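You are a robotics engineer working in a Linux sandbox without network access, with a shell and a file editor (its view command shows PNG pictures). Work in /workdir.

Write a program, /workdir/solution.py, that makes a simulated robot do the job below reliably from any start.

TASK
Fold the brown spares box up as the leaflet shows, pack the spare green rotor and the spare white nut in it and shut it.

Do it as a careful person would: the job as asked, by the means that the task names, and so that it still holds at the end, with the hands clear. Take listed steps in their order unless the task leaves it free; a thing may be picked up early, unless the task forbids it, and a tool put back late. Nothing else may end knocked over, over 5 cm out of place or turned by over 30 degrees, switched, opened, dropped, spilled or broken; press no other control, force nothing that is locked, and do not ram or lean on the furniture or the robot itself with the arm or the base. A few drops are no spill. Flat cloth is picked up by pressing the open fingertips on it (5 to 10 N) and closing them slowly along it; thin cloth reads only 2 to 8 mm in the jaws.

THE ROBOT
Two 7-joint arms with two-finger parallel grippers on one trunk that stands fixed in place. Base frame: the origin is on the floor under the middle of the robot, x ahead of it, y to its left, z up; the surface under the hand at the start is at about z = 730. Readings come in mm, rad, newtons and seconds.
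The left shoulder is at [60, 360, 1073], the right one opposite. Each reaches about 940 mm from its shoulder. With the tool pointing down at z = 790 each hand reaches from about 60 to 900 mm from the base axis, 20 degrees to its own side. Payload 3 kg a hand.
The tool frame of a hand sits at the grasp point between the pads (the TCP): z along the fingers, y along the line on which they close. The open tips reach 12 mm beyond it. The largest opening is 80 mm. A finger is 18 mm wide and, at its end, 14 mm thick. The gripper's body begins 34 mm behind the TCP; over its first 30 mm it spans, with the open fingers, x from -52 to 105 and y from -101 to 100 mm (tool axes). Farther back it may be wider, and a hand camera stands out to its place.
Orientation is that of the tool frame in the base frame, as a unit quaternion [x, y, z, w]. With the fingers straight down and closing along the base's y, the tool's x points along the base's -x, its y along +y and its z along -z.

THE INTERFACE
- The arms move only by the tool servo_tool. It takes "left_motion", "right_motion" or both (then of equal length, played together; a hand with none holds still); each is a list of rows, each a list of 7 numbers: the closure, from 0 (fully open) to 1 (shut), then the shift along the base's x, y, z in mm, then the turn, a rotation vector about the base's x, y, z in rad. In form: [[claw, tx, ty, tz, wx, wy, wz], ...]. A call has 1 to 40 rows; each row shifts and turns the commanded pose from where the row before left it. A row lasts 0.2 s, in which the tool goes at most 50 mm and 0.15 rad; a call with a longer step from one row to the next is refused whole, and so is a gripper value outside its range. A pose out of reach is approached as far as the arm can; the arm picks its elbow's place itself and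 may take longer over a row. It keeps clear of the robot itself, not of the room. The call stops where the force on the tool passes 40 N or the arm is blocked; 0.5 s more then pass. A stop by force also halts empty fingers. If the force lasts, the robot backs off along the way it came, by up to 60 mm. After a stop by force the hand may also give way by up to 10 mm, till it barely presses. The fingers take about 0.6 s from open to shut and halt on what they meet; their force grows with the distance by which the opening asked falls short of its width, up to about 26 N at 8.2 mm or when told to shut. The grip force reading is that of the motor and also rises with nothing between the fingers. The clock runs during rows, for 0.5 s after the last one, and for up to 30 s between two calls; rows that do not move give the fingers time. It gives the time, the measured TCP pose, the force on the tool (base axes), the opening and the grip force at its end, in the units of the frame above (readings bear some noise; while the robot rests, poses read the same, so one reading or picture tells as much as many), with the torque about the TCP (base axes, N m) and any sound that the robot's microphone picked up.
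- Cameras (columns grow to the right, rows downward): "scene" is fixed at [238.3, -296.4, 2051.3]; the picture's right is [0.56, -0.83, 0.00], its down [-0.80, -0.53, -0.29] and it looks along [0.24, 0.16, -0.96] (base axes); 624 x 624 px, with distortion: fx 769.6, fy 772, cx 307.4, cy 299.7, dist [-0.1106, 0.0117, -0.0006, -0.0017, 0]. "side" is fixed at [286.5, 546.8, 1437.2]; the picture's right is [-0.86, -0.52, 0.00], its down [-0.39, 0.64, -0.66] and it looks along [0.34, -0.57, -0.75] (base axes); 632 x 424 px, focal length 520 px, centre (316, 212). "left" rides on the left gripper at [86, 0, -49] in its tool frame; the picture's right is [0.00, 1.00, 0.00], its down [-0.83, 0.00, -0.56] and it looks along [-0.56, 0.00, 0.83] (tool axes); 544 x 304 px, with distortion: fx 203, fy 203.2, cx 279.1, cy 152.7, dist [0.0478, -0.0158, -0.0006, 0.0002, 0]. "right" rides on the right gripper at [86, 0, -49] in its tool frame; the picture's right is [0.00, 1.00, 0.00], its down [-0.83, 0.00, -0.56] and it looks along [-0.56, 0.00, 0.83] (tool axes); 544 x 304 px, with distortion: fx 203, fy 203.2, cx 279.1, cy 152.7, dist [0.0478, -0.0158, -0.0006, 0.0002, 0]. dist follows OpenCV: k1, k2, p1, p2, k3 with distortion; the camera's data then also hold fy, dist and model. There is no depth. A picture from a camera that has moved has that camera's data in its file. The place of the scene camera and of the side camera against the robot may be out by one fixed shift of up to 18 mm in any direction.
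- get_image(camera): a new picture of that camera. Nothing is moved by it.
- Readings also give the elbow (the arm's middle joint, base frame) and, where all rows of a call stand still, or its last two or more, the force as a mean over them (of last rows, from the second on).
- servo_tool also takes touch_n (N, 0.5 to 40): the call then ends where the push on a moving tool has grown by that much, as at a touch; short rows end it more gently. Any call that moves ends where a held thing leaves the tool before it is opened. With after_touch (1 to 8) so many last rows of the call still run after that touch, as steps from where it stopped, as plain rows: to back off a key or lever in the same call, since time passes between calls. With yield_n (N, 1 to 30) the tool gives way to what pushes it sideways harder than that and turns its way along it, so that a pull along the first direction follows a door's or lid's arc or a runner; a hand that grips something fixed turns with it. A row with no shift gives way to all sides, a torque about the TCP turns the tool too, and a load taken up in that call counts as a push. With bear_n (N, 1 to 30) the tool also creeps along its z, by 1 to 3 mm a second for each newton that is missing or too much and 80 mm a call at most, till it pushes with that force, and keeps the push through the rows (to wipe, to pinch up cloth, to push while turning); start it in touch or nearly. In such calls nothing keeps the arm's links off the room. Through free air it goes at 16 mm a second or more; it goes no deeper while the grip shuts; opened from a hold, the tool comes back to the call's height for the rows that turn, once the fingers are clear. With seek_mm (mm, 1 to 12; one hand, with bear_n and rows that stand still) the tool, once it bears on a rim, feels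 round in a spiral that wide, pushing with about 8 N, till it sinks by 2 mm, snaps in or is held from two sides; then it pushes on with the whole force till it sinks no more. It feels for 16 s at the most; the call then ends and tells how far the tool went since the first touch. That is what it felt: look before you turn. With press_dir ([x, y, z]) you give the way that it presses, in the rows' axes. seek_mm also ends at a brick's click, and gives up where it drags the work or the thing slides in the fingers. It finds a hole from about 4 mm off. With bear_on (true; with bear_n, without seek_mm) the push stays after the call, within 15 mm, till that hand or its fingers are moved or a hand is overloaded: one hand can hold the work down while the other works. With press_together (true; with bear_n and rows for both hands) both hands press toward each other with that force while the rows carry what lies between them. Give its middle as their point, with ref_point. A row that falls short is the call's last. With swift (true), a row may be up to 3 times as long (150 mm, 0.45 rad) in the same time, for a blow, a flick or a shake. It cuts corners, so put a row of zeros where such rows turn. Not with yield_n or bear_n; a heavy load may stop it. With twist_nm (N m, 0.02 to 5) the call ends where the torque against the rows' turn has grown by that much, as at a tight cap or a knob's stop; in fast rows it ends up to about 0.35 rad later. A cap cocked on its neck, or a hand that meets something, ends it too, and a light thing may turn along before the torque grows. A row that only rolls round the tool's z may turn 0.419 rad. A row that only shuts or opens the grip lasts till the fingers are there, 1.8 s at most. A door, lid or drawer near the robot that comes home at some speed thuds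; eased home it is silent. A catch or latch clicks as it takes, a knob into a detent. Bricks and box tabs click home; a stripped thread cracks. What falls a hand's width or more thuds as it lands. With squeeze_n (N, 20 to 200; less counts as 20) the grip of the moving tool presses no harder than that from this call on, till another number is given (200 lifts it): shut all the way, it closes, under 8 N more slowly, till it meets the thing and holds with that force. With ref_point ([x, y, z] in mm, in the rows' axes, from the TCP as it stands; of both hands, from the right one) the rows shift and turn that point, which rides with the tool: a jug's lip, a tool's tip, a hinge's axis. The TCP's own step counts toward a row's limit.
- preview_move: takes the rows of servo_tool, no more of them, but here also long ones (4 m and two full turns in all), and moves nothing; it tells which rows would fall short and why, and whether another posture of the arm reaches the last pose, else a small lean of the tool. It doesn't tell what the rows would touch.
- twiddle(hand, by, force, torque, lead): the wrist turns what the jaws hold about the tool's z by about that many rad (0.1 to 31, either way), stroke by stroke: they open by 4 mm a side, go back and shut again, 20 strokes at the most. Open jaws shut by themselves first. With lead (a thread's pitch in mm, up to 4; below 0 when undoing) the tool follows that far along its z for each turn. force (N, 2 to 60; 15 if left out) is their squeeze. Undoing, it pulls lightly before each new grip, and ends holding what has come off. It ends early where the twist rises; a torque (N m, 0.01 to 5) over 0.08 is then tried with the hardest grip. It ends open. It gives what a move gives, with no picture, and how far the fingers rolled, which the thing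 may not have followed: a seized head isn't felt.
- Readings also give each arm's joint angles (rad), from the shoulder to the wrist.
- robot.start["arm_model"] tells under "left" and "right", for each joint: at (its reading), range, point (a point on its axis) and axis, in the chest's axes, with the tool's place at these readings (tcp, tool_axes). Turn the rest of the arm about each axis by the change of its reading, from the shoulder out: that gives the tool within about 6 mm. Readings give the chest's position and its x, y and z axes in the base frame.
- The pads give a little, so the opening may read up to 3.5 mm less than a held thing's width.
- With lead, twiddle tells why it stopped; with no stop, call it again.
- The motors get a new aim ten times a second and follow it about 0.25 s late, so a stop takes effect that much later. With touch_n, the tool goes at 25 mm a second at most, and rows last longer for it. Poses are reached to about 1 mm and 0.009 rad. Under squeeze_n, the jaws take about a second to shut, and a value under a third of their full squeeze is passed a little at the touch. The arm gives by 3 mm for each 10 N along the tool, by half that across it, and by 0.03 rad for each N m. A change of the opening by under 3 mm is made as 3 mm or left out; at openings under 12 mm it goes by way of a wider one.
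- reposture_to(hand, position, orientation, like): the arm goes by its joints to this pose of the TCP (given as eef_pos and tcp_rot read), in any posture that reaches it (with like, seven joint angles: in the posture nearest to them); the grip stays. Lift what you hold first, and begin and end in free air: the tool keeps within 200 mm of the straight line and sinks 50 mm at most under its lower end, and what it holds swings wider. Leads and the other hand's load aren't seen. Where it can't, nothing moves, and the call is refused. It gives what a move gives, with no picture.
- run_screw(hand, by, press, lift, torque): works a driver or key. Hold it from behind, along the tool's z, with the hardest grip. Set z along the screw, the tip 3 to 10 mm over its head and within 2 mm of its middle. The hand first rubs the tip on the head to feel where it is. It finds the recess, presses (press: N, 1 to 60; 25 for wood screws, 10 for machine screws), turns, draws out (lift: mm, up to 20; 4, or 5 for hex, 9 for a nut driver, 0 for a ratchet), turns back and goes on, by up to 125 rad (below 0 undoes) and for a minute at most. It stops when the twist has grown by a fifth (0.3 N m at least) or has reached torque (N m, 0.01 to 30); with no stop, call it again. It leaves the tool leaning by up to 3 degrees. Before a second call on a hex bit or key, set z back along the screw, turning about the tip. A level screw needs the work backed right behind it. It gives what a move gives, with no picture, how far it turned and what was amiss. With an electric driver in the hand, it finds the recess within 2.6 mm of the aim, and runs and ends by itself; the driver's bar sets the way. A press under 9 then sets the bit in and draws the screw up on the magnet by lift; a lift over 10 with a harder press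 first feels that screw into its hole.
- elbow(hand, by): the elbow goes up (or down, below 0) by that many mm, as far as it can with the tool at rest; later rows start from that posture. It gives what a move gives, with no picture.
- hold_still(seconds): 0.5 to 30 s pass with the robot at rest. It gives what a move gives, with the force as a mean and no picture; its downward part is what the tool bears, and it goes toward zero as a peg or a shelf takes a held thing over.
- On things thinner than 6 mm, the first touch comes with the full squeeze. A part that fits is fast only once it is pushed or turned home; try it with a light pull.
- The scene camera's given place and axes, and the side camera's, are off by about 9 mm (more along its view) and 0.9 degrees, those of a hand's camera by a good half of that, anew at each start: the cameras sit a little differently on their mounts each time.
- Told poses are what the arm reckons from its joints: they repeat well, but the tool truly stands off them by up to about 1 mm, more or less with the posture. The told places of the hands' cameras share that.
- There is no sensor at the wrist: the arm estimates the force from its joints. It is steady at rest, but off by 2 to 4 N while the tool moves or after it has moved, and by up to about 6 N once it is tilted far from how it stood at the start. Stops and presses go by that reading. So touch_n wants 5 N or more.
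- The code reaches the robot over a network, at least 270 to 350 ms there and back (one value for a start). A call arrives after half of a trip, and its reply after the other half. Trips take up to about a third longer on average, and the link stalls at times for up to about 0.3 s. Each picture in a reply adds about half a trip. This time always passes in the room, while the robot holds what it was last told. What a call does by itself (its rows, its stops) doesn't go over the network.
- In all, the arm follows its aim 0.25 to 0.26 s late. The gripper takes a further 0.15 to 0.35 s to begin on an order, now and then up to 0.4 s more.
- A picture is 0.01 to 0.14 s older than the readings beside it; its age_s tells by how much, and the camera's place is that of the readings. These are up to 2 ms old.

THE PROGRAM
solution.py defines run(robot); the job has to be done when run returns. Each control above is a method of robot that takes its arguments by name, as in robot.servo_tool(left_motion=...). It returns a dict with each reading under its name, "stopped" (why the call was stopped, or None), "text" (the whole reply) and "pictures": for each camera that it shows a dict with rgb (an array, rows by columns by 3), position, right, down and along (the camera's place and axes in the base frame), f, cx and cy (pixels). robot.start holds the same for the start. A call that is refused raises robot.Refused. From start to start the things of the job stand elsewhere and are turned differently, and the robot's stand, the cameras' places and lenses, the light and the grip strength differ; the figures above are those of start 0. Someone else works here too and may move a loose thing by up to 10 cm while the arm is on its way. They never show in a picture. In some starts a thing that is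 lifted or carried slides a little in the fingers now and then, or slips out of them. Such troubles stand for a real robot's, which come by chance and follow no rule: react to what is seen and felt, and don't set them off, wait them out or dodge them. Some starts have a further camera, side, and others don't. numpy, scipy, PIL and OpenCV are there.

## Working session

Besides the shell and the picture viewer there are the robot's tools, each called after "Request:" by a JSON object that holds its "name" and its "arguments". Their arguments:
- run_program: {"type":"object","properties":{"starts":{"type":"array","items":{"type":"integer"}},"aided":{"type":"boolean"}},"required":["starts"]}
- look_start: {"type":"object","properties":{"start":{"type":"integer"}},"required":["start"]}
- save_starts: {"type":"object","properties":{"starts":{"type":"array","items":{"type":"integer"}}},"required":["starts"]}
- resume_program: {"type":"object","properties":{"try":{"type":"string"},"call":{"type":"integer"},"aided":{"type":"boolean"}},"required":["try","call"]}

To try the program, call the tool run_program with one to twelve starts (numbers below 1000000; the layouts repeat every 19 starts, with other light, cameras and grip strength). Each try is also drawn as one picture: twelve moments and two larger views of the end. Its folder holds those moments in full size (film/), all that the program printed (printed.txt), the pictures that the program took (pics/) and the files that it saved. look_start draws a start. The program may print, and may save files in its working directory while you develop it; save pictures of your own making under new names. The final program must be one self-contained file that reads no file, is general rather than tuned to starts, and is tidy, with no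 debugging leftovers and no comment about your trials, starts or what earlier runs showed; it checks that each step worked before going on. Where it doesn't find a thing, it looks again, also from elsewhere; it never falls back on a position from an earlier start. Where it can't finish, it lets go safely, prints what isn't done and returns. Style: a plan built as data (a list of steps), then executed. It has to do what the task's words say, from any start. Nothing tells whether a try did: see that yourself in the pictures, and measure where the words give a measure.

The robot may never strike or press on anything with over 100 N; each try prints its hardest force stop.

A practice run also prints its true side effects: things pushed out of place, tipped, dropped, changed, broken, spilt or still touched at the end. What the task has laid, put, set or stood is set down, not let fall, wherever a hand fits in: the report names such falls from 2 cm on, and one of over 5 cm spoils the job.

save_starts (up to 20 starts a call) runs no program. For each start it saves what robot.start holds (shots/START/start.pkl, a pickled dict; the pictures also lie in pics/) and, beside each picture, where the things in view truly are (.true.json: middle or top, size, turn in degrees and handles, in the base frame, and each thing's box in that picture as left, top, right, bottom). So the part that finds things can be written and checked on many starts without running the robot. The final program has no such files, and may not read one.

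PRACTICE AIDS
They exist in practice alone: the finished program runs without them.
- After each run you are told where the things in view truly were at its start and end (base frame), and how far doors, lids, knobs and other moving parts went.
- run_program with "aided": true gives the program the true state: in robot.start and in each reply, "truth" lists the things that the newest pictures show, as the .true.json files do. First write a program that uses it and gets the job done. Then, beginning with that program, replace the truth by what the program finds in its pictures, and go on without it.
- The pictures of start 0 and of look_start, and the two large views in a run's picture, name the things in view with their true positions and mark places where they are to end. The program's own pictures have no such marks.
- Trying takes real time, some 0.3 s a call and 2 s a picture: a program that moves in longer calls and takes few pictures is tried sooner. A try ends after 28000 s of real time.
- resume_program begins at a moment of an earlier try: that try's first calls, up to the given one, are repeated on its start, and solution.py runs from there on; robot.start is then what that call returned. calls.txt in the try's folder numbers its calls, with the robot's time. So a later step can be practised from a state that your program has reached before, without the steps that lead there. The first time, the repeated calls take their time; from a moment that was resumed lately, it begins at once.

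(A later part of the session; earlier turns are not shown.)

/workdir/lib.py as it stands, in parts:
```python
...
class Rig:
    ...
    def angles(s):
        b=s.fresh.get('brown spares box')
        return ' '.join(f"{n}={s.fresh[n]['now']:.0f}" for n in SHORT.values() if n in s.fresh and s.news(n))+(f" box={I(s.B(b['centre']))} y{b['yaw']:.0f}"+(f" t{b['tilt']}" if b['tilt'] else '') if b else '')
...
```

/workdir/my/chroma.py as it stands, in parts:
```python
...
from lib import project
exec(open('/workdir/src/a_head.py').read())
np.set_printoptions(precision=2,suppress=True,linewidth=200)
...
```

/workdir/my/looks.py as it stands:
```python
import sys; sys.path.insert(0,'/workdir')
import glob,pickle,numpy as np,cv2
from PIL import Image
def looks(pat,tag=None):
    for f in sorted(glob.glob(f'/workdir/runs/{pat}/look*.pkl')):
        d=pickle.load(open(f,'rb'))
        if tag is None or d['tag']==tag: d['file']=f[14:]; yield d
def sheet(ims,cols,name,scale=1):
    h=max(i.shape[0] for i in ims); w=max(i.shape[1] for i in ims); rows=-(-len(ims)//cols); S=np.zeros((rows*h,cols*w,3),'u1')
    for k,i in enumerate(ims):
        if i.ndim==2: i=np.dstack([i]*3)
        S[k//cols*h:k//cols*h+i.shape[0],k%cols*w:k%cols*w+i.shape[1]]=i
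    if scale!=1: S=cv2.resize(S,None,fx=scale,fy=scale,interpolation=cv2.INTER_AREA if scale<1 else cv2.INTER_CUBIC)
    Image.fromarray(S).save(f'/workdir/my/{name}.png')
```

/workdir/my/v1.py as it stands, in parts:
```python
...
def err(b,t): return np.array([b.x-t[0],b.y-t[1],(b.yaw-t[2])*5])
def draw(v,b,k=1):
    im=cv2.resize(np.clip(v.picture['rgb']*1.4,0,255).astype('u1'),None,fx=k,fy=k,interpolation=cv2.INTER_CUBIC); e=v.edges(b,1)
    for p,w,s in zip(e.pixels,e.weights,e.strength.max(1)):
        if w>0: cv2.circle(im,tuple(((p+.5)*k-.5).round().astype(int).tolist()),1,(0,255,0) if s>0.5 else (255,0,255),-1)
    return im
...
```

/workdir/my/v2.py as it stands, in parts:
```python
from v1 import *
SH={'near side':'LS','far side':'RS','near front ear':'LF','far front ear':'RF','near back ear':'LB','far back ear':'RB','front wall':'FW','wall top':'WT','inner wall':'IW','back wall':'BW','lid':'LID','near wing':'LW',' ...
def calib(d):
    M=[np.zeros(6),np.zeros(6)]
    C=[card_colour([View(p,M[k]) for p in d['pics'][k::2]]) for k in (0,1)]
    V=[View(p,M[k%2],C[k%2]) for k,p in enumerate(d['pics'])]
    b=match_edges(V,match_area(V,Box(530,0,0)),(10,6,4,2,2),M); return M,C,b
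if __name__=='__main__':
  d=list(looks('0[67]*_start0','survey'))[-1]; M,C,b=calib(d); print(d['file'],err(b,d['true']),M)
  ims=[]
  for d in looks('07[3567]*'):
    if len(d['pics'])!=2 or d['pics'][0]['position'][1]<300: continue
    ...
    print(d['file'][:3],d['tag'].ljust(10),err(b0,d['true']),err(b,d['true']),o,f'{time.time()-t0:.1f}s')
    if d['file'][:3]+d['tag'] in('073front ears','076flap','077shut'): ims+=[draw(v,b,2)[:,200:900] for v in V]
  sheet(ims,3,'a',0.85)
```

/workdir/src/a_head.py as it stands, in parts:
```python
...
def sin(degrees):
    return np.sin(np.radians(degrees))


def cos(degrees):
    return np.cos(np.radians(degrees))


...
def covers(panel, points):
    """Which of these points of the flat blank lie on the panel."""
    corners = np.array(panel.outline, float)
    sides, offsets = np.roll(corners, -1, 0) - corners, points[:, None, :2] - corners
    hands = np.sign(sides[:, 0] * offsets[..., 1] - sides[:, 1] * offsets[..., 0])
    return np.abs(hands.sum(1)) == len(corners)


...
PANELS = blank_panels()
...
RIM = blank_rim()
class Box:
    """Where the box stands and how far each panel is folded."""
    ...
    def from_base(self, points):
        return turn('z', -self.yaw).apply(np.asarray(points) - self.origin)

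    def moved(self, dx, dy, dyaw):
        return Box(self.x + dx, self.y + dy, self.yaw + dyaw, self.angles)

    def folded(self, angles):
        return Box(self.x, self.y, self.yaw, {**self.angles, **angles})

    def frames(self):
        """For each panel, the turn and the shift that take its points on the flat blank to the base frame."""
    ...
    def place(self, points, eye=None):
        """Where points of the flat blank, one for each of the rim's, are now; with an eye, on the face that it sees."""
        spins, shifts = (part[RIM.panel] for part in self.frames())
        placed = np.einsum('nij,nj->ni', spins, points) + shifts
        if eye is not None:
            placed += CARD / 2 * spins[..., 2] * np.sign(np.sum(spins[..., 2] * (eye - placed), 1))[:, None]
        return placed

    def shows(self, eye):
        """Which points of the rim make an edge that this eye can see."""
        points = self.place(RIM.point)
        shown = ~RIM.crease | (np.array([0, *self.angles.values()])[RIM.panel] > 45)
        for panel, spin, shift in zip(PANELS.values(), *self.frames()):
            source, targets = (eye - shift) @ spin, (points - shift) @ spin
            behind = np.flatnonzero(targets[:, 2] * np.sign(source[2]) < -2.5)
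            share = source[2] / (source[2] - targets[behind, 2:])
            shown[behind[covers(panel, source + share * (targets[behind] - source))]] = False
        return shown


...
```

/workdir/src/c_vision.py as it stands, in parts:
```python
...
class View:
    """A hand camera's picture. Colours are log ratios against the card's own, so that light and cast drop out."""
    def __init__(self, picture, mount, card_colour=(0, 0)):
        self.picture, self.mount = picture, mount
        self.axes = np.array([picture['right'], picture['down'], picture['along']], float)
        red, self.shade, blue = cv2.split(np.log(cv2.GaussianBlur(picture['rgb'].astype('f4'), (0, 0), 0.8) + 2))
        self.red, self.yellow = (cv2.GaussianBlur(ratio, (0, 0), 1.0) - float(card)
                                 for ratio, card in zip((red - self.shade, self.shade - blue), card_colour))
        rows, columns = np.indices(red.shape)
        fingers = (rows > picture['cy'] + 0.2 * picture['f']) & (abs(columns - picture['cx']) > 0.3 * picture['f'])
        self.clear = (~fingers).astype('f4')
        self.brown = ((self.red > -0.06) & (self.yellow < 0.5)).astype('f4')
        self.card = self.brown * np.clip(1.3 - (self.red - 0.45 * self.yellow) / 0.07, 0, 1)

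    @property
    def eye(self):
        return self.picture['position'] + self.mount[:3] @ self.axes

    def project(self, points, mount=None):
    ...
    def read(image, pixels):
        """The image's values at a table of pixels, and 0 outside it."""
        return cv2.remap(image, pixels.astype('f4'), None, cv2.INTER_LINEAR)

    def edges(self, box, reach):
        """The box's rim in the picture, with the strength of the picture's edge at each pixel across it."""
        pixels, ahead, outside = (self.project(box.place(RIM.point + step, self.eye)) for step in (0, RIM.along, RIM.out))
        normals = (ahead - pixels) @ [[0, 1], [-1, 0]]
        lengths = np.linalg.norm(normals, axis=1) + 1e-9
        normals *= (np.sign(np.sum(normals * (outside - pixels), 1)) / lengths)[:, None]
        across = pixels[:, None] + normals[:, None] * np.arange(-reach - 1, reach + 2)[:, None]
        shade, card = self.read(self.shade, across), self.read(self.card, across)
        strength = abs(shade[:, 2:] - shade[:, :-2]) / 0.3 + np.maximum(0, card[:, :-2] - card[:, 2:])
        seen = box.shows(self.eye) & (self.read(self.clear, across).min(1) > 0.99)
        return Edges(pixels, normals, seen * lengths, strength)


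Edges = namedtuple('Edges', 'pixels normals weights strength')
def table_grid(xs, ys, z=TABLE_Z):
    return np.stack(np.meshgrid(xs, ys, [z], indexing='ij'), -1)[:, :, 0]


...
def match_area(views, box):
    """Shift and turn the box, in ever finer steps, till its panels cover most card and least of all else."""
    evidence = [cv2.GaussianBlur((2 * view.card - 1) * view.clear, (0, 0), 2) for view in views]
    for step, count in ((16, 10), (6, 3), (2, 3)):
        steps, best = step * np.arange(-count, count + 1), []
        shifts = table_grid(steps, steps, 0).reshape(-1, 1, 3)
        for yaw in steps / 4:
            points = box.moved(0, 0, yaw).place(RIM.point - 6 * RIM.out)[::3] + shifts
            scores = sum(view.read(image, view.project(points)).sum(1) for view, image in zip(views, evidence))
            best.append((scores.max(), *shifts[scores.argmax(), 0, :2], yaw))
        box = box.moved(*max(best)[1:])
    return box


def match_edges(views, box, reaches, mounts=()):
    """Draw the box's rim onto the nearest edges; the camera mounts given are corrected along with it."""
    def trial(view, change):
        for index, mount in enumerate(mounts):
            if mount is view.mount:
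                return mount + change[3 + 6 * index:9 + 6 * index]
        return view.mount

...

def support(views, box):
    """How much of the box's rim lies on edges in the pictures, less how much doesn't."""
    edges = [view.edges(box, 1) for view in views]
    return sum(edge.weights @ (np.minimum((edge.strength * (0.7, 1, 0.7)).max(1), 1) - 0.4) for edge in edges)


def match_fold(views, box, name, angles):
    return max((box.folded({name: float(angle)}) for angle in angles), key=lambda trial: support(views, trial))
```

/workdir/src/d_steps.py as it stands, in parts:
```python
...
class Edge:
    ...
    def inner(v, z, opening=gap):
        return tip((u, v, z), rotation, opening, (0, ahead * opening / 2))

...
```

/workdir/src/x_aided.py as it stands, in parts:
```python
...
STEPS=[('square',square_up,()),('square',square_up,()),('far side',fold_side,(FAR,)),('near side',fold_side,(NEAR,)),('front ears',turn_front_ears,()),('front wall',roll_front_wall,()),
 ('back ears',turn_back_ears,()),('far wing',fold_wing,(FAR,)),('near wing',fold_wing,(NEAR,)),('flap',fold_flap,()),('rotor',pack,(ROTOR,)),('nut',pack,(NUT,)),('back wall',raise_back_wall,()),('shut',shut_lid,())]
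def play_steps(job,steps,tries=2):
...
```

View /workdir/my/a.png

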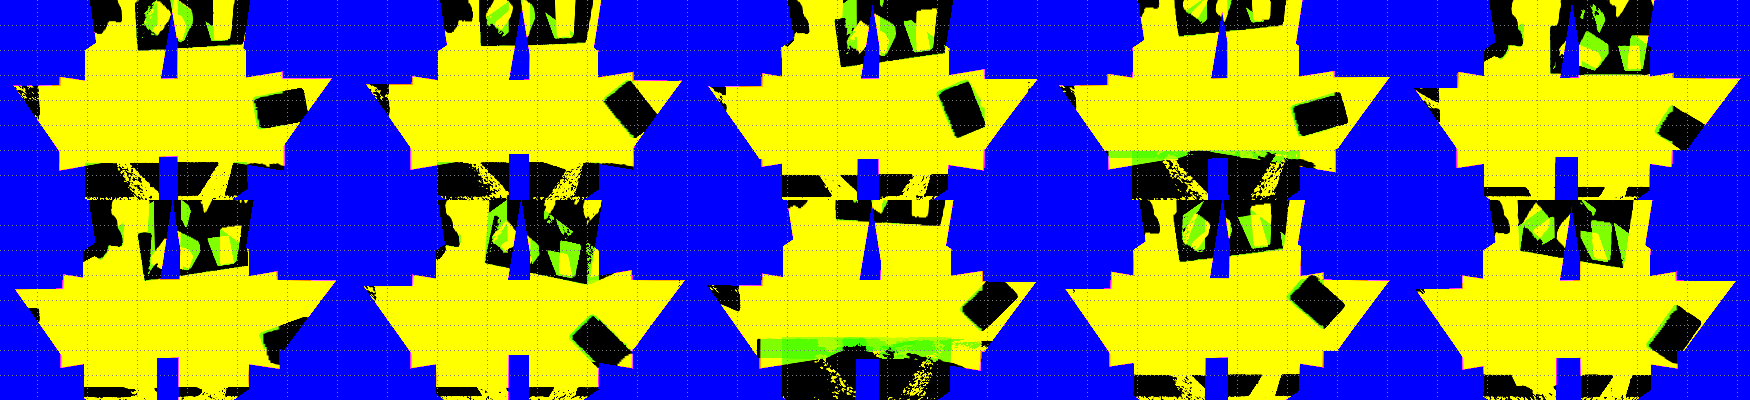

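```bash
cd /workdir && python3 - <<'E'
s=open('/workdir/src/c_vision.py').read()
s=s[:s.index("def support(views, box):")]
s=s.replace("""        self.card = self.brown * np.clip(1.3 - (self.red - 0.45 * self.yellow) / 0.07, 0, 1)
""","""        self.card = self.brown * np.clip(1.3 - (self.red - 0.45 * self.yellow) / 0.07, 0, 1)
        self.evidence = (2 * self.card - 1) * self.clear
""")
s=s.replace("cv2.GaussianBlur((2 * view.card - 1) * view.clear, (0, 0), 2)","cv2.GaussianBlur(view.evidence, (0, 0), 2)")
s=s.replace("""        seen = box.shows(self.eye) & (self.read(self.clear, across).min(1) > 0.99)
        return Edges(pixels, normals, seen * lengths, strength)
""","""        seen = box.shows(self.eye) * (self.read(self.clear, across).min(1) > 0.99)
        return Edges(pixels, normals, seen * lengths, strength)

    def card_covered(self, box):
        \"\"\"The pixels of card that the box covers, less those of anything else.\"\"\"
        covered = np.zeros(self.card.shape, 'u1')
        for panel, spin, shift in zip(PANELS.values(), *box.frames()):
            corners = self.project(np.array(panel.outline) @ spin[:, :2].T + shift)
            cv2.fillPoly(covered, [np.round(8 * corners).astype('i4')], 1, shift=3)
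        return float(self.evidence[covered > 0].sum())
""")
s+='''def support(views, box):
    """How well the box explains the pictures: its rim lies on edges and its panels on card."""
    total = 0
    for view in views:
        edges = view.edges(box, 1)
        total += edges.weights @ (np.minimum((edges.strength * (0.7, 1, 0.7)).max(1), 1) - 0.4) + AREA * view.card_covered(box)
    return total


AREA = 0.015


def match_folds(views, box, names, turns):
    """Try these turns on each fold in turn; a panel is also turned with the next one kept in its heading."""
    moves = [{name: 1} for name in names] + [{PANELS[name].parent: 1, name: -1} for name in names
                                             if PANELS[name].parent in names and PANELS[name].outward == PANELS[PANELS[name].parent].outward]
    for move in moves:
        trials = [(box.folded({name: box.angles[name] + sign * by for name, sign in move.items()}), abs(by)) for by in turns]
        box = max((trial for trial in trials if all(-14 < trial[0].angles[name] < 125 for name in move)),
                  key=lambda trial: support(views, trial[0]) - 0.01 * trial[1])[0]
    return box


def fit_box(views, box, expected):
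    """Fit the box from its folds as they were and as they should be now, and take the better fit."""
    fits = []
    for guess in (box, box.folded(expected))[:1 + bool(expected)]:
        guess = match_edges(views, match_area(views, guess), (8, 4))
        for turns in (range(-120, 121, 5), range(-24, 25, 4), range(-4, 5)):
            guess = match_edges(views, match_folds(views, guess, expected, turns), (3,))
        fits.append(guess)
    return max(fits, key=lambda fit: support(views, fit))


def fit_quality(views, box):
    """The share of the rim that lies on an edge, or 0 if little of it is in view."""
    edges = [view.edges(box, 2) for view in views]
    weights, strength = (np.concatenate(part) for part in zip(*[(edge.weights, edge.strength.max(1)) for edge in edges]))
    return weights @ (strength > 0.45) / max(weights.sum(), 60)


def ring(image, radius):
    return np.array([np.roll(image, (round(radius * cos(a)), round(radius * sin(a))), (0, 1)) for a in range(0, 360, 30)])


def rotor_likeness(view, pixels):
    """A dark hole with green all round it."""
    green = view.read(((view.red < -0.15) & (view.yellow > 0.25)).astype('f4'), pixels)
    shade = view.read(view.shade, pixels)
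    return cv2.GaussianBlur(ring(green, 10).min(0) * np.clip(np.median(ring(shade, 8), 0) - shade, 0, 1), (0, 0), 1.2) / 0.1


def nut_likeness(view, pixels):
    """A small colourless disc that is lighter than what lies round it."""
    plain = view.read(((abs(view.red + 0.16) < 0.12) & (view.yellow < -0.1)).astype('f4') * view.clear, pixels)
    blue = view.read(view.shade - view.yellow, pixels)
    contrast = np.sort(np.clip(ring(blue, 7) - ring(blue, 21), 0, 0.7), 0)[1:7].mean(0)
    return cv2.GaussianBlur(ring(plain, 6).mean(0) * ring(view.read(view.clear, pixels), 21).min(0) * contrast, (0, 0), 3) / 0.15


def spot(view, likeness, middle, reach):
    """The likeliest place within so many mm (x, y) of the middle and at its height, if it is likely at all."""
    grid = table_grid(*[np.arange(centre - half - 25, centre + half + 25) for centre, half in zip(middle, reach)], middle[2])
    scores = likeness(view, view.project(grid))[25:-25, 25:-25]
    spot.last = scores
    return grid[25:-25, 25:-25].reshape(-1, 3)[scores.argmax()] if scores.max() > 1 else None

'''
open('/workdir/src/c_vision.py','w').write(s)
s=open('/workdir/src/a_head.py').read()
s=s.replace('''        """Which points of the rim make an edge that this eye can see."""
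        points = self.place(RIM.point)
        shown = ~RIM.crease | (np.array([0, *self.angles.values()])[RIM.panel] > 45)
        for panel, spin, shift in zip(PANELS.values(), *self.frames()):
            source, targets = (eye - shift) @ spin, (points - shift) @ spin
            behind = np.flatnonzero(targets[:, 2] * np.sign(source[2]) < -2.5)
            share = source[2] / (source[2] - targets[behind, 2:])
            shown[behind[covers(panel, source + share * (targets[behind] - source))]] = False
        return shown
''','''        """How much each point of the rim counts as an edge for this eye: none if hidden, half if its panel is edge-on."""
        points = self.place(RIM.point)
        shown = 1.0 * (~RIM.crease | (np.array([0, *self.angles.values()])[RIM.panel] > 45))
        for number, (panel, spin, shift) in enumerate(zip(PANELS.values(), *self.frames())):
            source, targets = (eye - shift) @ spin, (points - shift) @ spin
            behind = np.flatnonzero(targets[:, 2] * np.sign(source[2]) < -2.5)
            share = source[2] / (source[2] - targets[behind, 2:])
            shown[behind[covers(panel, source + share * (targets[behind] - source))]] = 0
            shown[RIM.panel == number] *= np.clip(abs(source[2]) / 40, 0.5, 1)
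        return shown
''')
open('/workdir/src/a_head.py','w').write(s)
E
cd my && cat > v3.py <<'E'
from v2 import *
CAL=pickle.load(open('cal.pkl','rb'))
for s in range(19,29):
    M,C=CAL[s]; o=''
    r,=looks(f'078_start{s}','rotor'); n,=looks(f'078_start{s}','nut')
    for nm,f,z,pics in (('spare green rotor',rotor_likeness,757,r['pics']),('spare white nut',nut_likeness,746,[r['pics'][0],n['pics'][0]])):
        c=np.array(r['truth'][nm]['centre'])
        for p in pics:
            v=View(p,M[1],C[1]); t=time.time(); q=spot(v,f,(520,-150,z),(260,400)); S=spot.last.copy(); i,j=np.unravel_index(S.argmax(),S.shape); m=S.max(); S[max(0,i-25):i+25,max(0,j-25):j+25]=0
            o+=f' | {(q-c)[:2] if q is not None else None} {m:.1f}/{S.max():.1f}'
    print(s,o,f'{time.time()-t:.1f}')
E
python3 v3.py
```

```text
19  | [7. 3.] 7.9/0.9 | [6. 4.] 8.9/0.1 | [1. 0.] 4.4/1.8 | [0. 0.] 4.4/1.3 0.2
20  | [ 6. -5.] 5.5/0.2 | [ 6. -4.] 8.4/0.2 | [-3. -2.] 3.7/1.3 | [-1. -1.] 4.4/1.8 0.2
21  | [-4.  3.] 4.3/0.2 | [-4.  3.] 7.9/1.0 | [ 0. -1.] 4.5/1.7 | [ 0. -1.] 4.4/1.4 0.2
22  | [-5. -4.] 4.2/0.1 | [-5. -4.] 6.7/0.0 | [0. 0.] 4.4/1.4 | [ 0. -1.] 2.6/0.9 0.1
23  | [-6. -1.] 5.2/0.4 | [-7. -1.] 8.2/0.1 | [-1. -1.] 4.4/2.5 | [-3. -2.] 4.1/1.3 0.2
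24  | [-5. -7.] 7.7/0.3 | [-4. -7.] 8.3/0.2 | [ 1. -3.] 4.2/1.7 | [-1. -2.] 3.9/1.7 0.1
25  | [ 6. -2.] 8.4/0.4 | [ 8. -1.] 8.6/0.1 | [-1.  0.] 3.9/2.2 | [1. 0.] 4.3/2.8 0.2
26  | [-3. -7.] 3.3/1.0 | [-1. -6.] 6.9/0.1 | [-135.   84.] 1.1/0.9 | [1. 2.] 4.0/1.2 0.2
27  | [ 8. -2.] 3.3/0.2 | [ 7. -1.] 6.1/1.3 | [1. 1.] 4.3/2.3 | [-1.  0.] 4.3/2.0 0.2
28  | [1. 6.] 6.5/0.2 | [1. 6.] 8.7/0.1 | [ 0. -2.] 3.7/1.9 | [0. 0.] 4.2/1.4 0.2
```

```bash
cd /workdir/my && cat > v3.py <<'E'
from v2 import *
CAL=pickle.load(open('cal.pkl','rb'))
D=[]
for s in range(19,29):
    M,C=CAL[s]; r,=looks(f'078_start{s}','rotor'); n,=looks(f'078_start{s}','nut'); u,=looks(f'078_start{s}','survey')
    D+=[(s,k,View(p,M[1],C[1]),np.array(r['truth']['spare white nut']['centre'])) for k,p in enumerate([r['pics'][0],n['pics'][0],u['pics'][1]])]
def mk(ri,ro,lo,hi,cap):
  def f(view,pixels):
    plain = view.read(((abs(view.red + 0.16) < 0.12) & (view.yellow < -0.1)).astype('f4') * view.clear, pixels)
    blue = view.read(view.shade - view.yellow, pixels)
    contrast = np.sort(np.clip(ring(blue, ri) - ring(blue, ro), -0.3, cap), 0)[lo:hi].mean(0)
    return cv2.GaussianBlur(ring(plain, 6).mean(0) * ring(view.read(view.clear, pixels), 21).min(0) * contrast, (0, 0), 3) / 0.15
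  return f
for a in [(7,21,1,7,.7),(7,24,0,4,.7),(6,27,0,4,.7),(6,27,0,2,.7),(6,27,0,6,.8),(4,24,0,6,.9)]:
    T=[];F=[];E=[];ims=[]
    for s,k,v,c in D:
        spot(v,mk(*a),(520,-150,746),(260,400)); S=spot.last.copy(); i,j=int(c[0]-260),int(c[1]+550); w=S[i-12:i+13,j-12:j+13]
        if k<2 or v.read(v.clear,v.project(c[None,None]+[[[0,0,0],[-25,-25,0],[25,-25,0]]])).min()>.9: T.append((round(float(w.max()),1),s,k))
        if k==1: E.append(np.hypot(*(np.array(np.unravel_index(w.argmax(),w.shape))-12)))
        S[i-25:i+25,j-25:j+25]=0; i,j=np.unravel_index(S.argmax(),S.shape); F.append((round(float(S.max()),1),s,k,int(i+260),int(j-550)))
    print(a,sorted(T)[:4],sorted(F)[-3:],f'{max(E):.1f}')
E
python3 v3.py
```

```text
(7, 21, 1, 7, 0.7) [(0.0, 26, 0), (2.6, 22, 1), (3.1, 27, 2), (3.6, 28, 0)] [(2.5, 28, 2, 732, -62), (2.8, 25, 1, 462, -269), (2.8, 25, 2, 514, -209)] 3.6
(7, 24, 0, 4, 0.7) [(0.0, 26, 0), (1.8, 22, 1), (2.3, 27, 2), (2.4, 28, 0)] [(1.5, 27, 2, 574, -384), (2.4, 25, 1, 460, -269), (2.7, 25, 2, 516, -210)] 4.2
(6, 27, 0, 4, 0.7) [(0.0, 26, 0), (1.7, 22, 1), (2.4, 27, 2), (2.4, 28, 0)] [(2.1, 27, 2, 572, -385), (2.5, 25, 1, 459, -270), (2.9, 25, 2, 516, -210)] 5.1
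(6, 27, 0, 2, 0.7) [(0.0, 26, 0), (1.5, 22, 1), (1.9, 28, 0), (2.1, 25, 2)] [(1.6, 27, 2, 574, -385), (1.7, 25, 1, 457, -270), (2.5, 25, 2, 516, -210)] 5.1
(6, 27, 0, 6, 0.8) [(0.0, 26, 0), (2.0, 22, 1), (2.7, 27, 2), (2.8, 28, 0)] [(2.7, 23, 2, 697, -183), (3.0, 25, 1, 460, -270), (3.2, 25, 2, 516, -210)] 5.1
(4, 24, 0, 6, 0.9) [(0.0, 26, 0), (2.2, 22, 1), (2.9, 27, 2), (3.5, 28, 0)] [(2.8, 23, 2, 697, -182), (3.0, 25, 1, 460, -268), (3.2, 25, 2, 514, -210)] 6.4
```

```bash
cd /workdir/my && python3 - <<'E'
s=open('v3.py').read()
s=s.replace("ring(blue, ri) - ring(blue, ro), -0.3, cap)","ring(blue, ri).min(0) - ring(blue, ro), 0, cap)").replace("[(7,21,1,7,.7),(7,24,0,4,.7),(6,27,0,4,.7),(6,27,0,2,.7),(6,27,0,6,.8),(4,24,0,6,.9)]","[(7,21,1,7,.7),(8,20,0,12,.7),(8,21,1,9,.5),(9,20,1,9,.5)]").replace("(0, 0), 3)","(0, 0), 2)")
exec(s)
E
```

```text
(7, 21, 1, 7, 0.7) [(0.0, 26, 0), (2.5, 22, 1), (2.5, 26, 1), (2.8, 27, 2)] [(2.0, 25, 2, 510, -208), (2.1, 25, 1, 462, -266), (2.2, 25, 0, 714, 48)] 3.0
(8, 20, 0, 12, 0.7) [(0.0, 26, 0), (3.0, 22, 1), (3.0, 27, 2), (3.2, 26, 1)] [(2.6, 24, 0, 699, 4), (2.6, 28, 0, 765, 104), (2.7, 25, 0, 714, 51)] 2.2
(8, 21, 1, 9, 0.5) [(0.0, 26, 0), (2.4, 22, 1), (2.5, 26, 1), (2.6, 27, 2)] [(1.9, 25, 0, 714, 50), (1.9, 27, 2, 502, -318), (2.1, 23, 2, 475, -274)] 2.2
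(9, 20, 1, 9, 0.5) [(0.0, 26, 0), (2.2, 22, 1), (2.2, 27, 2), (2.4, 26, 1)] [(1.6, 27, 2, 503, -319), (1.7, 23, 2, 474, -273), (1.7, 25, 0, 714, 51)] 2.2
```

```bash
cd /workdir/my && python3 - <<'E'
s=open('v3.py').read()
a=s.index("    contrast =");b=s.index("    return cv2")
s=s[:a]+"""    inner = ring(blue, ri)
    contrast = np.minimum(np.clip(inner.min(0) - ring(blue, ro), 0, cap).mean(0), hi*np.clip(inner.mean(0)-ring(cv2.dilate(blue,np.ones((9,9))), lo).max(0),0,1))
"""+s[b:]
s=s.replace("[(7,21,1,7,.7),(7,24,0,4,.7),(6,27,0,4,.7),(6,27,0,2,.7),(6,27,0,6,.8),(4,24,0,6,.9)]","[(8,20,27,3,.7),(8,20,29,5,.7),(8,20,25,5,.7)]").replace("(0, 0), 3)","(0, 0), 2)")
exec(s)
E
```

```text
(8, 20, 27, 3, 0.7) [(0.0, 26, 0), (3.0, 22, 1), (3.0, 27, 2), (3.2, 26, 1)] [(1.2, 22, 2, 494, -236), (1.3, 28, 0, 550, -343), (1.4, 27, 2, 573, -383)] 2.2
(8, 20, 29, 5, 0.7) [(0.0, 26, 0), (3.0, 22, 1), (3.0, 27, 2), (3.2, 26, 1)] [(1.3, 28, 2, 547, -340), (1.4, 28, 0, 550, -340), (1.8, 27, 2, 572, -383)] 2.2
(8, 20, 25, 5, 0.7) [(0.0, 26, 0), (3.0, 22, 1), (3.0, 27, 2), (3.2, 26, 1)] [(1.1, 28, 2, 546, -341), (1.2, 28, 0, 550, -342), (1.4, 22, 2, 494, -237)] 2.2
```

```bash
cd /workdir && python3 - <<'E'
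s=open('/workdir/src/c_vision.py').read()
a=s.index("def nut_likeness");b=s.index("def spot(")
s=s[:a]+'''def nut_likeness(view, pixels):
    """A small colourless disc that is lighter than all round it."""
    plain = view.read(((abs(view.red + 0.16) < 0.12) & (view.yellow < -0.1)).astype('f4'), pixels)
    blue, clear = view.read(view.shade - view.yellow, pixels), view.read(view.clear, pixels)
    inner = ring(blue, 8)
    contrast = np.clip(inner.min(0) - ring(blue, 20), 0, 0.7).mean(0)
    alone = np.clip(5 * (inner.mean(0) - ring(cv2.dilate(blue, np.ones((9, 9))), 25).max(0)), 0, 1)
    return cv2.GaussianBlur(ring(plain, 6).mean(0) * ring(clear, 20).min(0) * np.minimum(contrast, alone), (0, 0), 2) / 0.3


'''+s[b:]
s=s.replace("(0, 0), 1.2) / 0.1","(0, 0), 1.2) / 0.2").replace("centre - half - 25, centre + half + 25","centre - half - 30, centre + half + 30").replace("[25:-25, 25:-25]","[30:-30, 30:-30]")
open('/workdir/src/c_vision.py','w').write(s)
E
cd my && cat > v4.py <<'E'
from v2 import *
F={'far side':{'far side':72},'near side':{'near side':72},'front ears':{'near front ear':57,'far front ear':57},
'front wall':{'front wall':89,'wall top':88,'inner wall':92,'near side':89,'far side':89,'near front ear':90,'far front ear':90},'back ears':{'near back ear':89,'far back ear':89},
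'far wing':{'far wing':91},'near wing':{'near wing':91},'flap':{'flap':72},'back wall':{'back wall':26,'lid':0},'shut':{'back wall':89,'lid':92,'flap':88}}
if __name__=='__main__':
  d=list(looks('0[67]*_start0','survey'))[-1]; M,C,b=calib(d); order=list(F)
  for d in looks('07[3567]*'):
    if len(d['pics'])!=2 or d['pics'][0]['position'][1]<300: continue
    V=[View(p,M[k],C[k]) for k,p in enumerate(d['pics'])]; t=Box(*d['true']); t0=time.time(); tag=d['tag']
    if tag not in F:
        o=''
        for f,z in((rotor_likeness,756),(nut_likeness,745)):
            for v in V: q=spot(v,f,(t.x,t.y,z),(100,100)); o+=f' {None if q is None else t.from_base(q)[:2]} {spot.last.max():.1f}'
        print(d['file'][:3],tag,o); continue
    for tg in order[order.index(tag):][:2]:
        g=Box(*d['guess']) if tg==tag else t
        b=fit_box(V,g,F[tg]); 
        print(d['file'][:3],tg.ljust(10) if tg==tag else '      next',err(b,d['true']),f'q{fit_quality(V,b):.2f}',*[f'{SH[n]} {t.angles[n]:.0f}>{b.angles[n]:.0f}' for n in F[tg] if tg==tag or abs(t.angles[n]-b.angles[n])>5],f'{time.time()-t0:.0f}s')
E
python3 v4.py
```

```text
073 near side  [-1.1 -0.9  0.4] q0.99 LS 74>66 2s
073       next [-1.  -0.9  0.4] q0.99 5s
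073 far side   [-0.9 -0.2 -0.2] q0.82 RS 71>71 2s
073       next [-1.  -0.2 -0.3] q0.83 4s
073 front ears [-1.3 -0.3 -0.6] q0.86 LF 57>60 RF 57>60 3s
073       next [-1.2 -0.3 -0.5] q0.86 WT -0>-12 IW -0>13 14s
073 front wall [ 0.2 -2.   0.2] q0.92 FW 89>89 WT 88>110 IW 92>76 LS 89>88 RS 89>89 LF 90>93 RF 90>87 11s
073       next [-0.1 -1.8 -0.3] q0.92 14s
073 back ears  [-0.7 -1.8 -0.2] q0.95 LB 89>91 RB 89>85 3s
073       next [-0.6 -1.8 -0.1] q0.96 4s
075 far wing   [-0.7 -1.2  0.8] q0.90 RW 91>91 2s
075       next [-0.9 -1.2  0.7] q0.94 4s
075 near wing  [-0.6 -1.2  0.2] q0.93 LW 0>0 2s
075       next [-0.6 -1.1  0.1] q0.94 4s
075 near wing  [-0.3 -1.9 -0.3] q0.94 LW 91>89 2s
075       next [-0.3 -1.7 -0.3] q0.94 4s
075 flap       [ 0.  -2.   0.5] q0.93 FL 89>87 2s
075       next [-0.  -2.   0.6] q0.93 6s
075 flap       [-0.7 -1.6  0.6] q0.89 FL 95>99 2s
075       next [-0.7 -1.7  0.5] q0.89 6s
075 back wall  [ 1.3 16.1  1.1] q0.51 BW 26>21 LID -1>10 4s
075       next [-0.4 -1.2 -1.3] q0.95 10s
075 rotor  [-14.4  26.8] 1.2 [-24.7   6.8] 2.7 None 0.0 None 0.0
075 nut  None 0.8 [-48.6   8. ] 2.9 [52.4 -4.8] 1.8 [52.7  6.3] 2.0
075 shut       [-0.1 -3.  -2.7] q0.96 BW 52>50 LID 50>49 FL 92>93 7s
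076 flap       [-0.6 -2.2 -0.3] q0.91 FL 74>71 2s
076       next [-0.7 -2.  -0.3] q0.94 6s
076 rotor  [-13.2  23.9] 1.1 [-24.6   5.8] 2.8 None 0.0 None 0.0
076 nut  None 1.0 [-24.6   5.8] 2.7 None 0.5 [43.9 59.1] 2.1
076 back wall  [ 1.9  2.6 -1.5] q0.81 BW -0>0 LID 0>0 3s
076       next [ 1.3 -0.9  0.5] q0.93 10s
077 back wall  [-1.  -0.3  1.4] q0.89 BW 26>25 LID -1>1 5s
077       next [-1.1 -1.3  0.1] q0.94 10s
077 shut       [-1.4 -2.8 -0.6] q0.88 BW 89>87 LID 93>94 FL 88>73 5s
```

```bash
cd /workdir/my && python3 - <<'E'
from v4 import *
d=list(looks('0[67]*_start0','survey'))[-1]; M,C,b=calib(d); ims=[]
for pat,tag in(('075*','back wall'),('077*','shut')):
    d=list(looks(pat,tag))[0]; V=[View(p,M[k],C[k]) for k,p in enumerate(d['pics'])]; t=Box(*d['true']); print(d['guess'][:3],d['true'][:3])
    ims+=[draw(v,t) for v in V]+[((v.evidence+1)*127).astype('u1') for v in V]
sheet(ims,4,'a',0.8)
E
```

```text
(494.0, 3.0, -5.114211646307387) (493.0, 2.0, -5.114211646307387)
(495.0, 15.0, -5.114211646307387) (496.0, 15.0, -7.584708943618944)
```

View /workdir/my/a.png

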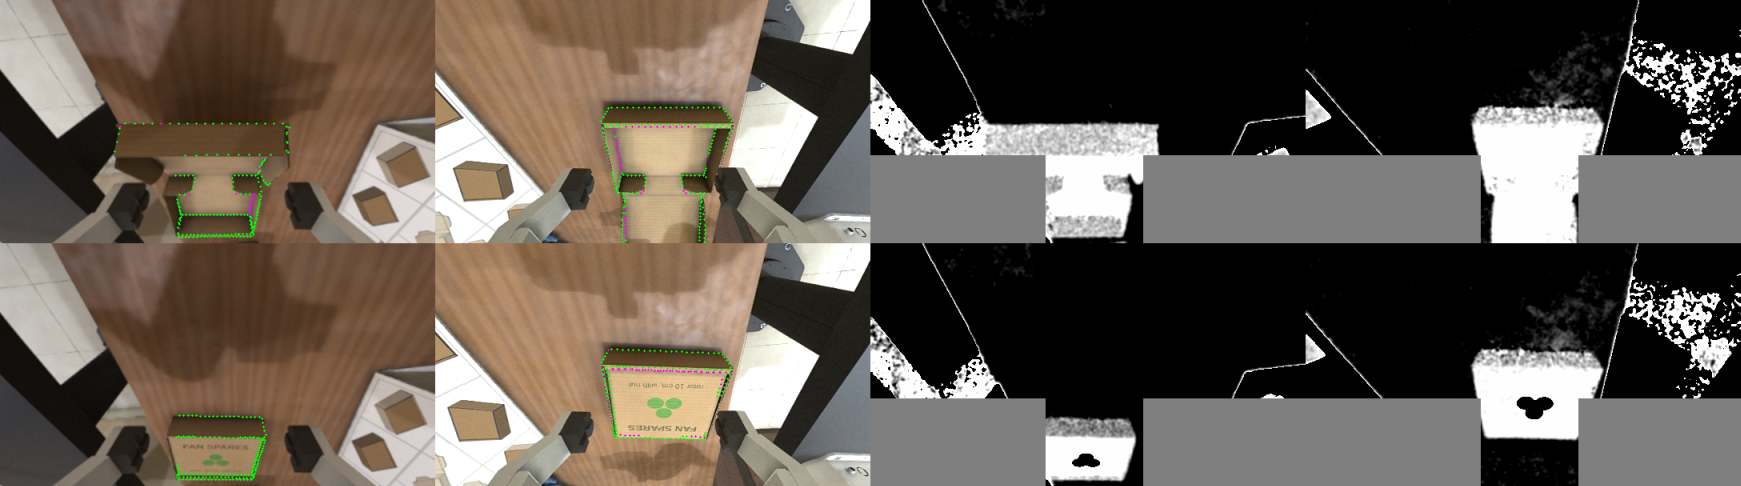

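```bash
cd /workdir && python3 - <<'E'
s=open('/workdir/src/c_vision.py').read()
s=s.replace("self.card = self.brown * np.clip(1.3 - (self.red - 0.45 * self.yellow) / 0.07, 0, 1)","self.card = self.brown * (self.yellow > -0.08) * np.clip(1.3 - (self.red - 0.53 * self.yellow) / 0.07, 0, 1)")
s=s.replace("for step, count in ((16, 10), (6, 3), (2, 3)):","for step, count in ((16, 10), (6, 3)):")
s=s.replace("""        box = box.moved(*max(best)[1:])
    return box
""","""        box = box.moved(*max(best)[1:])
    for move in 2 * ((3, 0, 0), (0, 3, 0), (0, 0, 0.7)):
        box = max((box.moved(*count * np.array(move)) for count in range(-10, 11)),
                  key=lambda trial: sum(view.card_covered(trial) for view in views))
    return box
""")
open('/workdir/src/c_vision.py','w').write(s)
E
cd my; sed -i "s/'back wall':{'back wall':26,'lid':0}/'back wall':{'back wall':26,'lid':0,'flap':72}/" v4.py; python3 v4.py | grep -v "next.*q0.[89][0-9] [0-9]*s$" & python3 v1.py | cut -c1-100; wait; nproc
```

```text
428
19 area [-1.  -3.   3.6] raw [3.3 2.8 1.9] cal [-0.1  0.1  1.6] then [-0.3  0.   1.8] [-1.3  3.5 -0.
20 area [-1.  -2.   6.5] raw [ 3.2 -3.3  1.1] cal [-0.6 -0.8  0.7] then [-0.6 -1.1  0.9] [ 1.4  2.7 
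21 area [ 2.  -2.  -1.8] raw [ 0.9 -1.3  2.5] cal [0.3 0.8 0.9] then [0.4 0.9 0.7] [ -3.9  -1.5 -12.
22 area [3.  1.  1.3] raw [-0.4 -0.9  2.6] cal [-0.7  0.9  0.9] then [-0.9  0.5  0.9] [ -0.4   1.3 -
23 area [ 2.  0. -1.] raw [ 1.3 -1.5 -0.1] cal [-0.3  0.3 -0.5] then [-0.   0.5 -0.2] [-3.5 -1.7  2.
24 area [ 2.   0.  -0.7] raw [ 0.5 -2.5 -1.9] cal [-0.1  0.7  0.3] then [-0.   0.7  0.2] [-3.9 -1.8 
25 area [-3.  -1.   1.6] raw [1.4 5.1 2.1] cal [-0.7  1.1 -0.4] then [-0.8  0.6 -0.4] [ 2.1  1.4  8.
26 area [ 4.  -1.   3.4] raw [ 2.6 -7.2  3.6] cal [-0.2 -0.5 -0.7] then [-0.1 -0.4 -0.6] [ 2.3 -3.  
27 area [ 3.  -1.   0.4] raw [ 0.1 -2.6 -0.6] cal [ 0.6  0.1 -0.6] then [ 0.8  0.3 -0.4] [-1.2 -1.4 
28 area [ 5.  -1.   1.1] raw [ 5.  -1.9  1.5] cal [-0.1  0.1  0.3] then [-0.   0.2  0.1] [-1.6 -2.6 
073 near side  [-1.1 -0.9  0.5] q0.99 LS 74>68 4s
073 far side   [-0.8 -0.2 -0.1] q0.82 RS 71>71 3s
073 front ears [-1.3 -0.4 -0.6] q0.86 LF 57>62 RF 57>59 5s
073       next [-1.2 -0.4 -0.5] q0.86 WT -0>7 IW -0>-12 19s
073 front wall [ 0.2 -1.5  0.2] q0.92 FW 89>87 WT 88>109 IW 92>78 LS 89>88 RS 89>89 LF 90>87 RF 90>86 13s
073 back ears  [-0.8 -1.9 -0.4] q0.95 LB 89>91 RB 89>85 4s
075 far wing   [-0.8 -1.2  0.8] q0.90 RW 91>91 3s
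075 near wing  [-0.7 -1.2  0. ] q0.94 LW 0>0 4s
075 near wing  [-0.4 -1.8 -0.4] q0.94 LW 91>89 3s
075 flap       [-0.1 -1.9  0.5] q0.93 FL 89>87 3s
075 flap       [-0.7 -1.5  0.5] q0.90 FL 95>99 4s
075 back wall  [-0.6 -3.2 -0.7] q0.92 BW 26>20 LID -1>5 FL 75>81 7s
075 rotor  [-14.4  26.8] 1.2 [-24.7   6.8] 2.7 None 0.0 None 0.0
075 nut  None 0.8 [-48.6   8. ] 2.8 [52.4 -4.8] 1.8 [52.7  6.3] 2.0
075 shut       [-0.1 -2.7 -0.2] q0.96 BW 52>52 LID 50>46 FL 92>94 8s
076 flap       [-0.6 -2.2 -0.3] q0.90 FL 74>71 3s
076 rotor  [-13.2  23.9] 1.1 [-24.6   5.8] 2.8 None 0.0 None 0.0
076 nut  None 1.0 [-24.6   5.8] 2.7 None 0.5 [43.9 59.1] 2.1
076 back wall  [ 1.5 -0.8  0.5] q0.92 BW -0>-1 LID 0>2 FL 73>72 7s
077 back wall  [-0.6 -2.7 -2.6] q0.91 BW 26>25 LID -1>0 FL 74>77 7s
077 shut       [-1.4 -2.9 -0.7] q0.87 BW 89>87 LID 93>94 FL 88>73 7s
2
```

```bash
cd /workdir/my && cat > v5.py <<'E'
from v4 import *
d=list(looks('0[67]*_start0','survey'))[-1]; M,C,b=calib(d); R={}
names=list(PANELS)
for d in looks('07[3567]*'):
    if len(d['pics'])!=2 or d['pics'][0]['position'][1]<300 or d['true'][3]['front wall']<80 or d['true'][3]['back wall']>5: continue
    V=[View(p,M[k],C[k]) for k,p in enumerate(d['pics'])]; t=Box(*d['true'])
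    for k,v in enumerate(V):
        e=v.edges(t,4); off=(e.strength**8)@np.arange(-4,5)/((e.strength**8).sum(1)+1e-12)
        dv=np.sum((v.project(t.moved(0,1,0).place(RIM.point,v.eye))-e.pixels)*e.normals,1)
        for i in np.flatnonzero((e.weights>0)&(abs(dv)>0.2)&(e.strength.max(1)>.5)):
            R.setdefault((k,names[RIM.panel[i]],bool(RIM.crease[i]),int(RIM.out[i][1].round())),[]).append(off[i]/dv[i])
for k,v in sorted(R.items()):
    if len(v)>40: print(k,len(v),np.percentile(v,(25,50,75)))
E
python3 v5.py
```

```text
(0, 'far back ear', False, 0) 101 [-1.3 -0.1  1.4]
(0, 'flap', False, 0) 52 [-2.2 -1.3  2.9]
(0, 'flap', False, 1) 140 [-1.4 -1.  -0.3]
(0, 'flap', True, -1) 114 [-1.8 -1.5 -1.1]
(0, 'inner wall', False, -1) 200 [-5.2 -4.4 -3.6]
(0, 'inner wall', True, 1) 200 [-16.  -14.9 -11.6]
(0, 'near back ear', False, 0) 82 [-1.8  0.2  1.8]
(0, 'wall top', True, 1) 189 [-4.6 -3.7 -0.4]
(1, 'far back ear', False, 0) 120 [-5.4 -2.7 -1.4]
(1, 'far front ear', False, 0) 44 [-2.9 -2.7 -1.8]
(1, 'flap', False, 1) 41 [2.3 2.9 3.4]
(1, 'flap', True, -1) 107 [0.2 2.2 3.9]
(1, 'front wall', False, 0) 105 [-2.2 -1.5  0.6]
(1, 'front wall', True, 1) 210 [-3.9 -2.3 -0.7]
(1, 'inner wall', True, 1) 213 [-6.  -5.9 -5.5]
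(1, 'near back ear', False, 0) 111 [-4.2 -0.9  0.3]
(1, 'near front ear', False, 0) 44 [-1.9  0.7  2.6]
(1, 'wall top', True, 1) 210 [-2.7 -2.4 -1.7]
```

```bash
cd /workdir && (G=30 python3 dry.py 415,30 415,110 440,-50 470,110 485,110 > /tmp/d1.txt & G=30 python3 dry.py 485,-50 500,130 600,-50 620,110 620,30 > /tmp/d2.txt; wait); cat /tmp/d1.txt /tmp/d2.txt | grep -v "survey\|total" | sed 's/ hand [39] ([a-z_]*)//; s/ sink [0-9]* ([^)]*)//' | awk 'NF>3 || /---/' | cut -c1-120
```

```text
--- box 415.0 30.0
near side    36s  lim 4 (lift_offl4)
back ears    37s  lim 4 (reachl4)
near wing    37s  reach 93 (reachl) lim 0 (reachl4)
shut         38s  elbowL 660 (shut_lid)
--- box 415.0 110.0
near side    36s  reach 6 (flyl<engage) lim 2 (reachl4)
back ears    37s  reach 45 (reachl) lim 0 (reachl4)
near wing    37s  reach 81 (reachl) lim 0 (reachl4)
back wall    32s  gap 19 (raise_back_wall:knob/l7)
shut         38s  elbowL 656 (shut_lid)
--- box 440.0 -50.0
front ears   34s  reach 9 (flyr<swing_ear) lim 1 (reachr4)
front wall   70s  elbowR 438 (roll_front_wall)
near wing    37s  reach 13 (flyl<engage) lim 1 (reachl4)
shut         38s  elbowL 647 (shut_lid) lim 5 (lift_offr6)
--- box 470.0 110.0
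back ears    37s  lim 4 (reachl4)
near wing    37s  reach 7 (flyl<engage) lim 2 (reachl4)
back wall    32s  gap 29 (raise_back_wall:knob/l7)
shut         38s  elbowL 659 (shut_lid)
--- box 485.0 110.0
near wing    37s  lim 4 (reachl4)
shut         38s  elbowL 659 (shut_lid)
--- box 485.0 -50.0
front wall   70s  elbowR 434 (roll_front_wall)
shut         38s  elbowL 642 (shut_lid)
--- box 500.0 130.0
flap         38s  elbowL 642 (sweep)
shut         38s  elbowL 658 (shut_lid)
--- box 600.0 -50.0
--- box 620.0 110.0
far side     36s  gap 14 (sweep:l7/knob) reach 230 (lift_offr) lim 0 (pryr4)
near side    36s  gap 30 (sweep:l7/knob)
far wing     37s  reach 6 (reachr) lim 3 (reachr2)
near wing    37s  reach 26 (reachr)
flap         38s  reach 20 (reachr)
--- box 620.0 30.0
```

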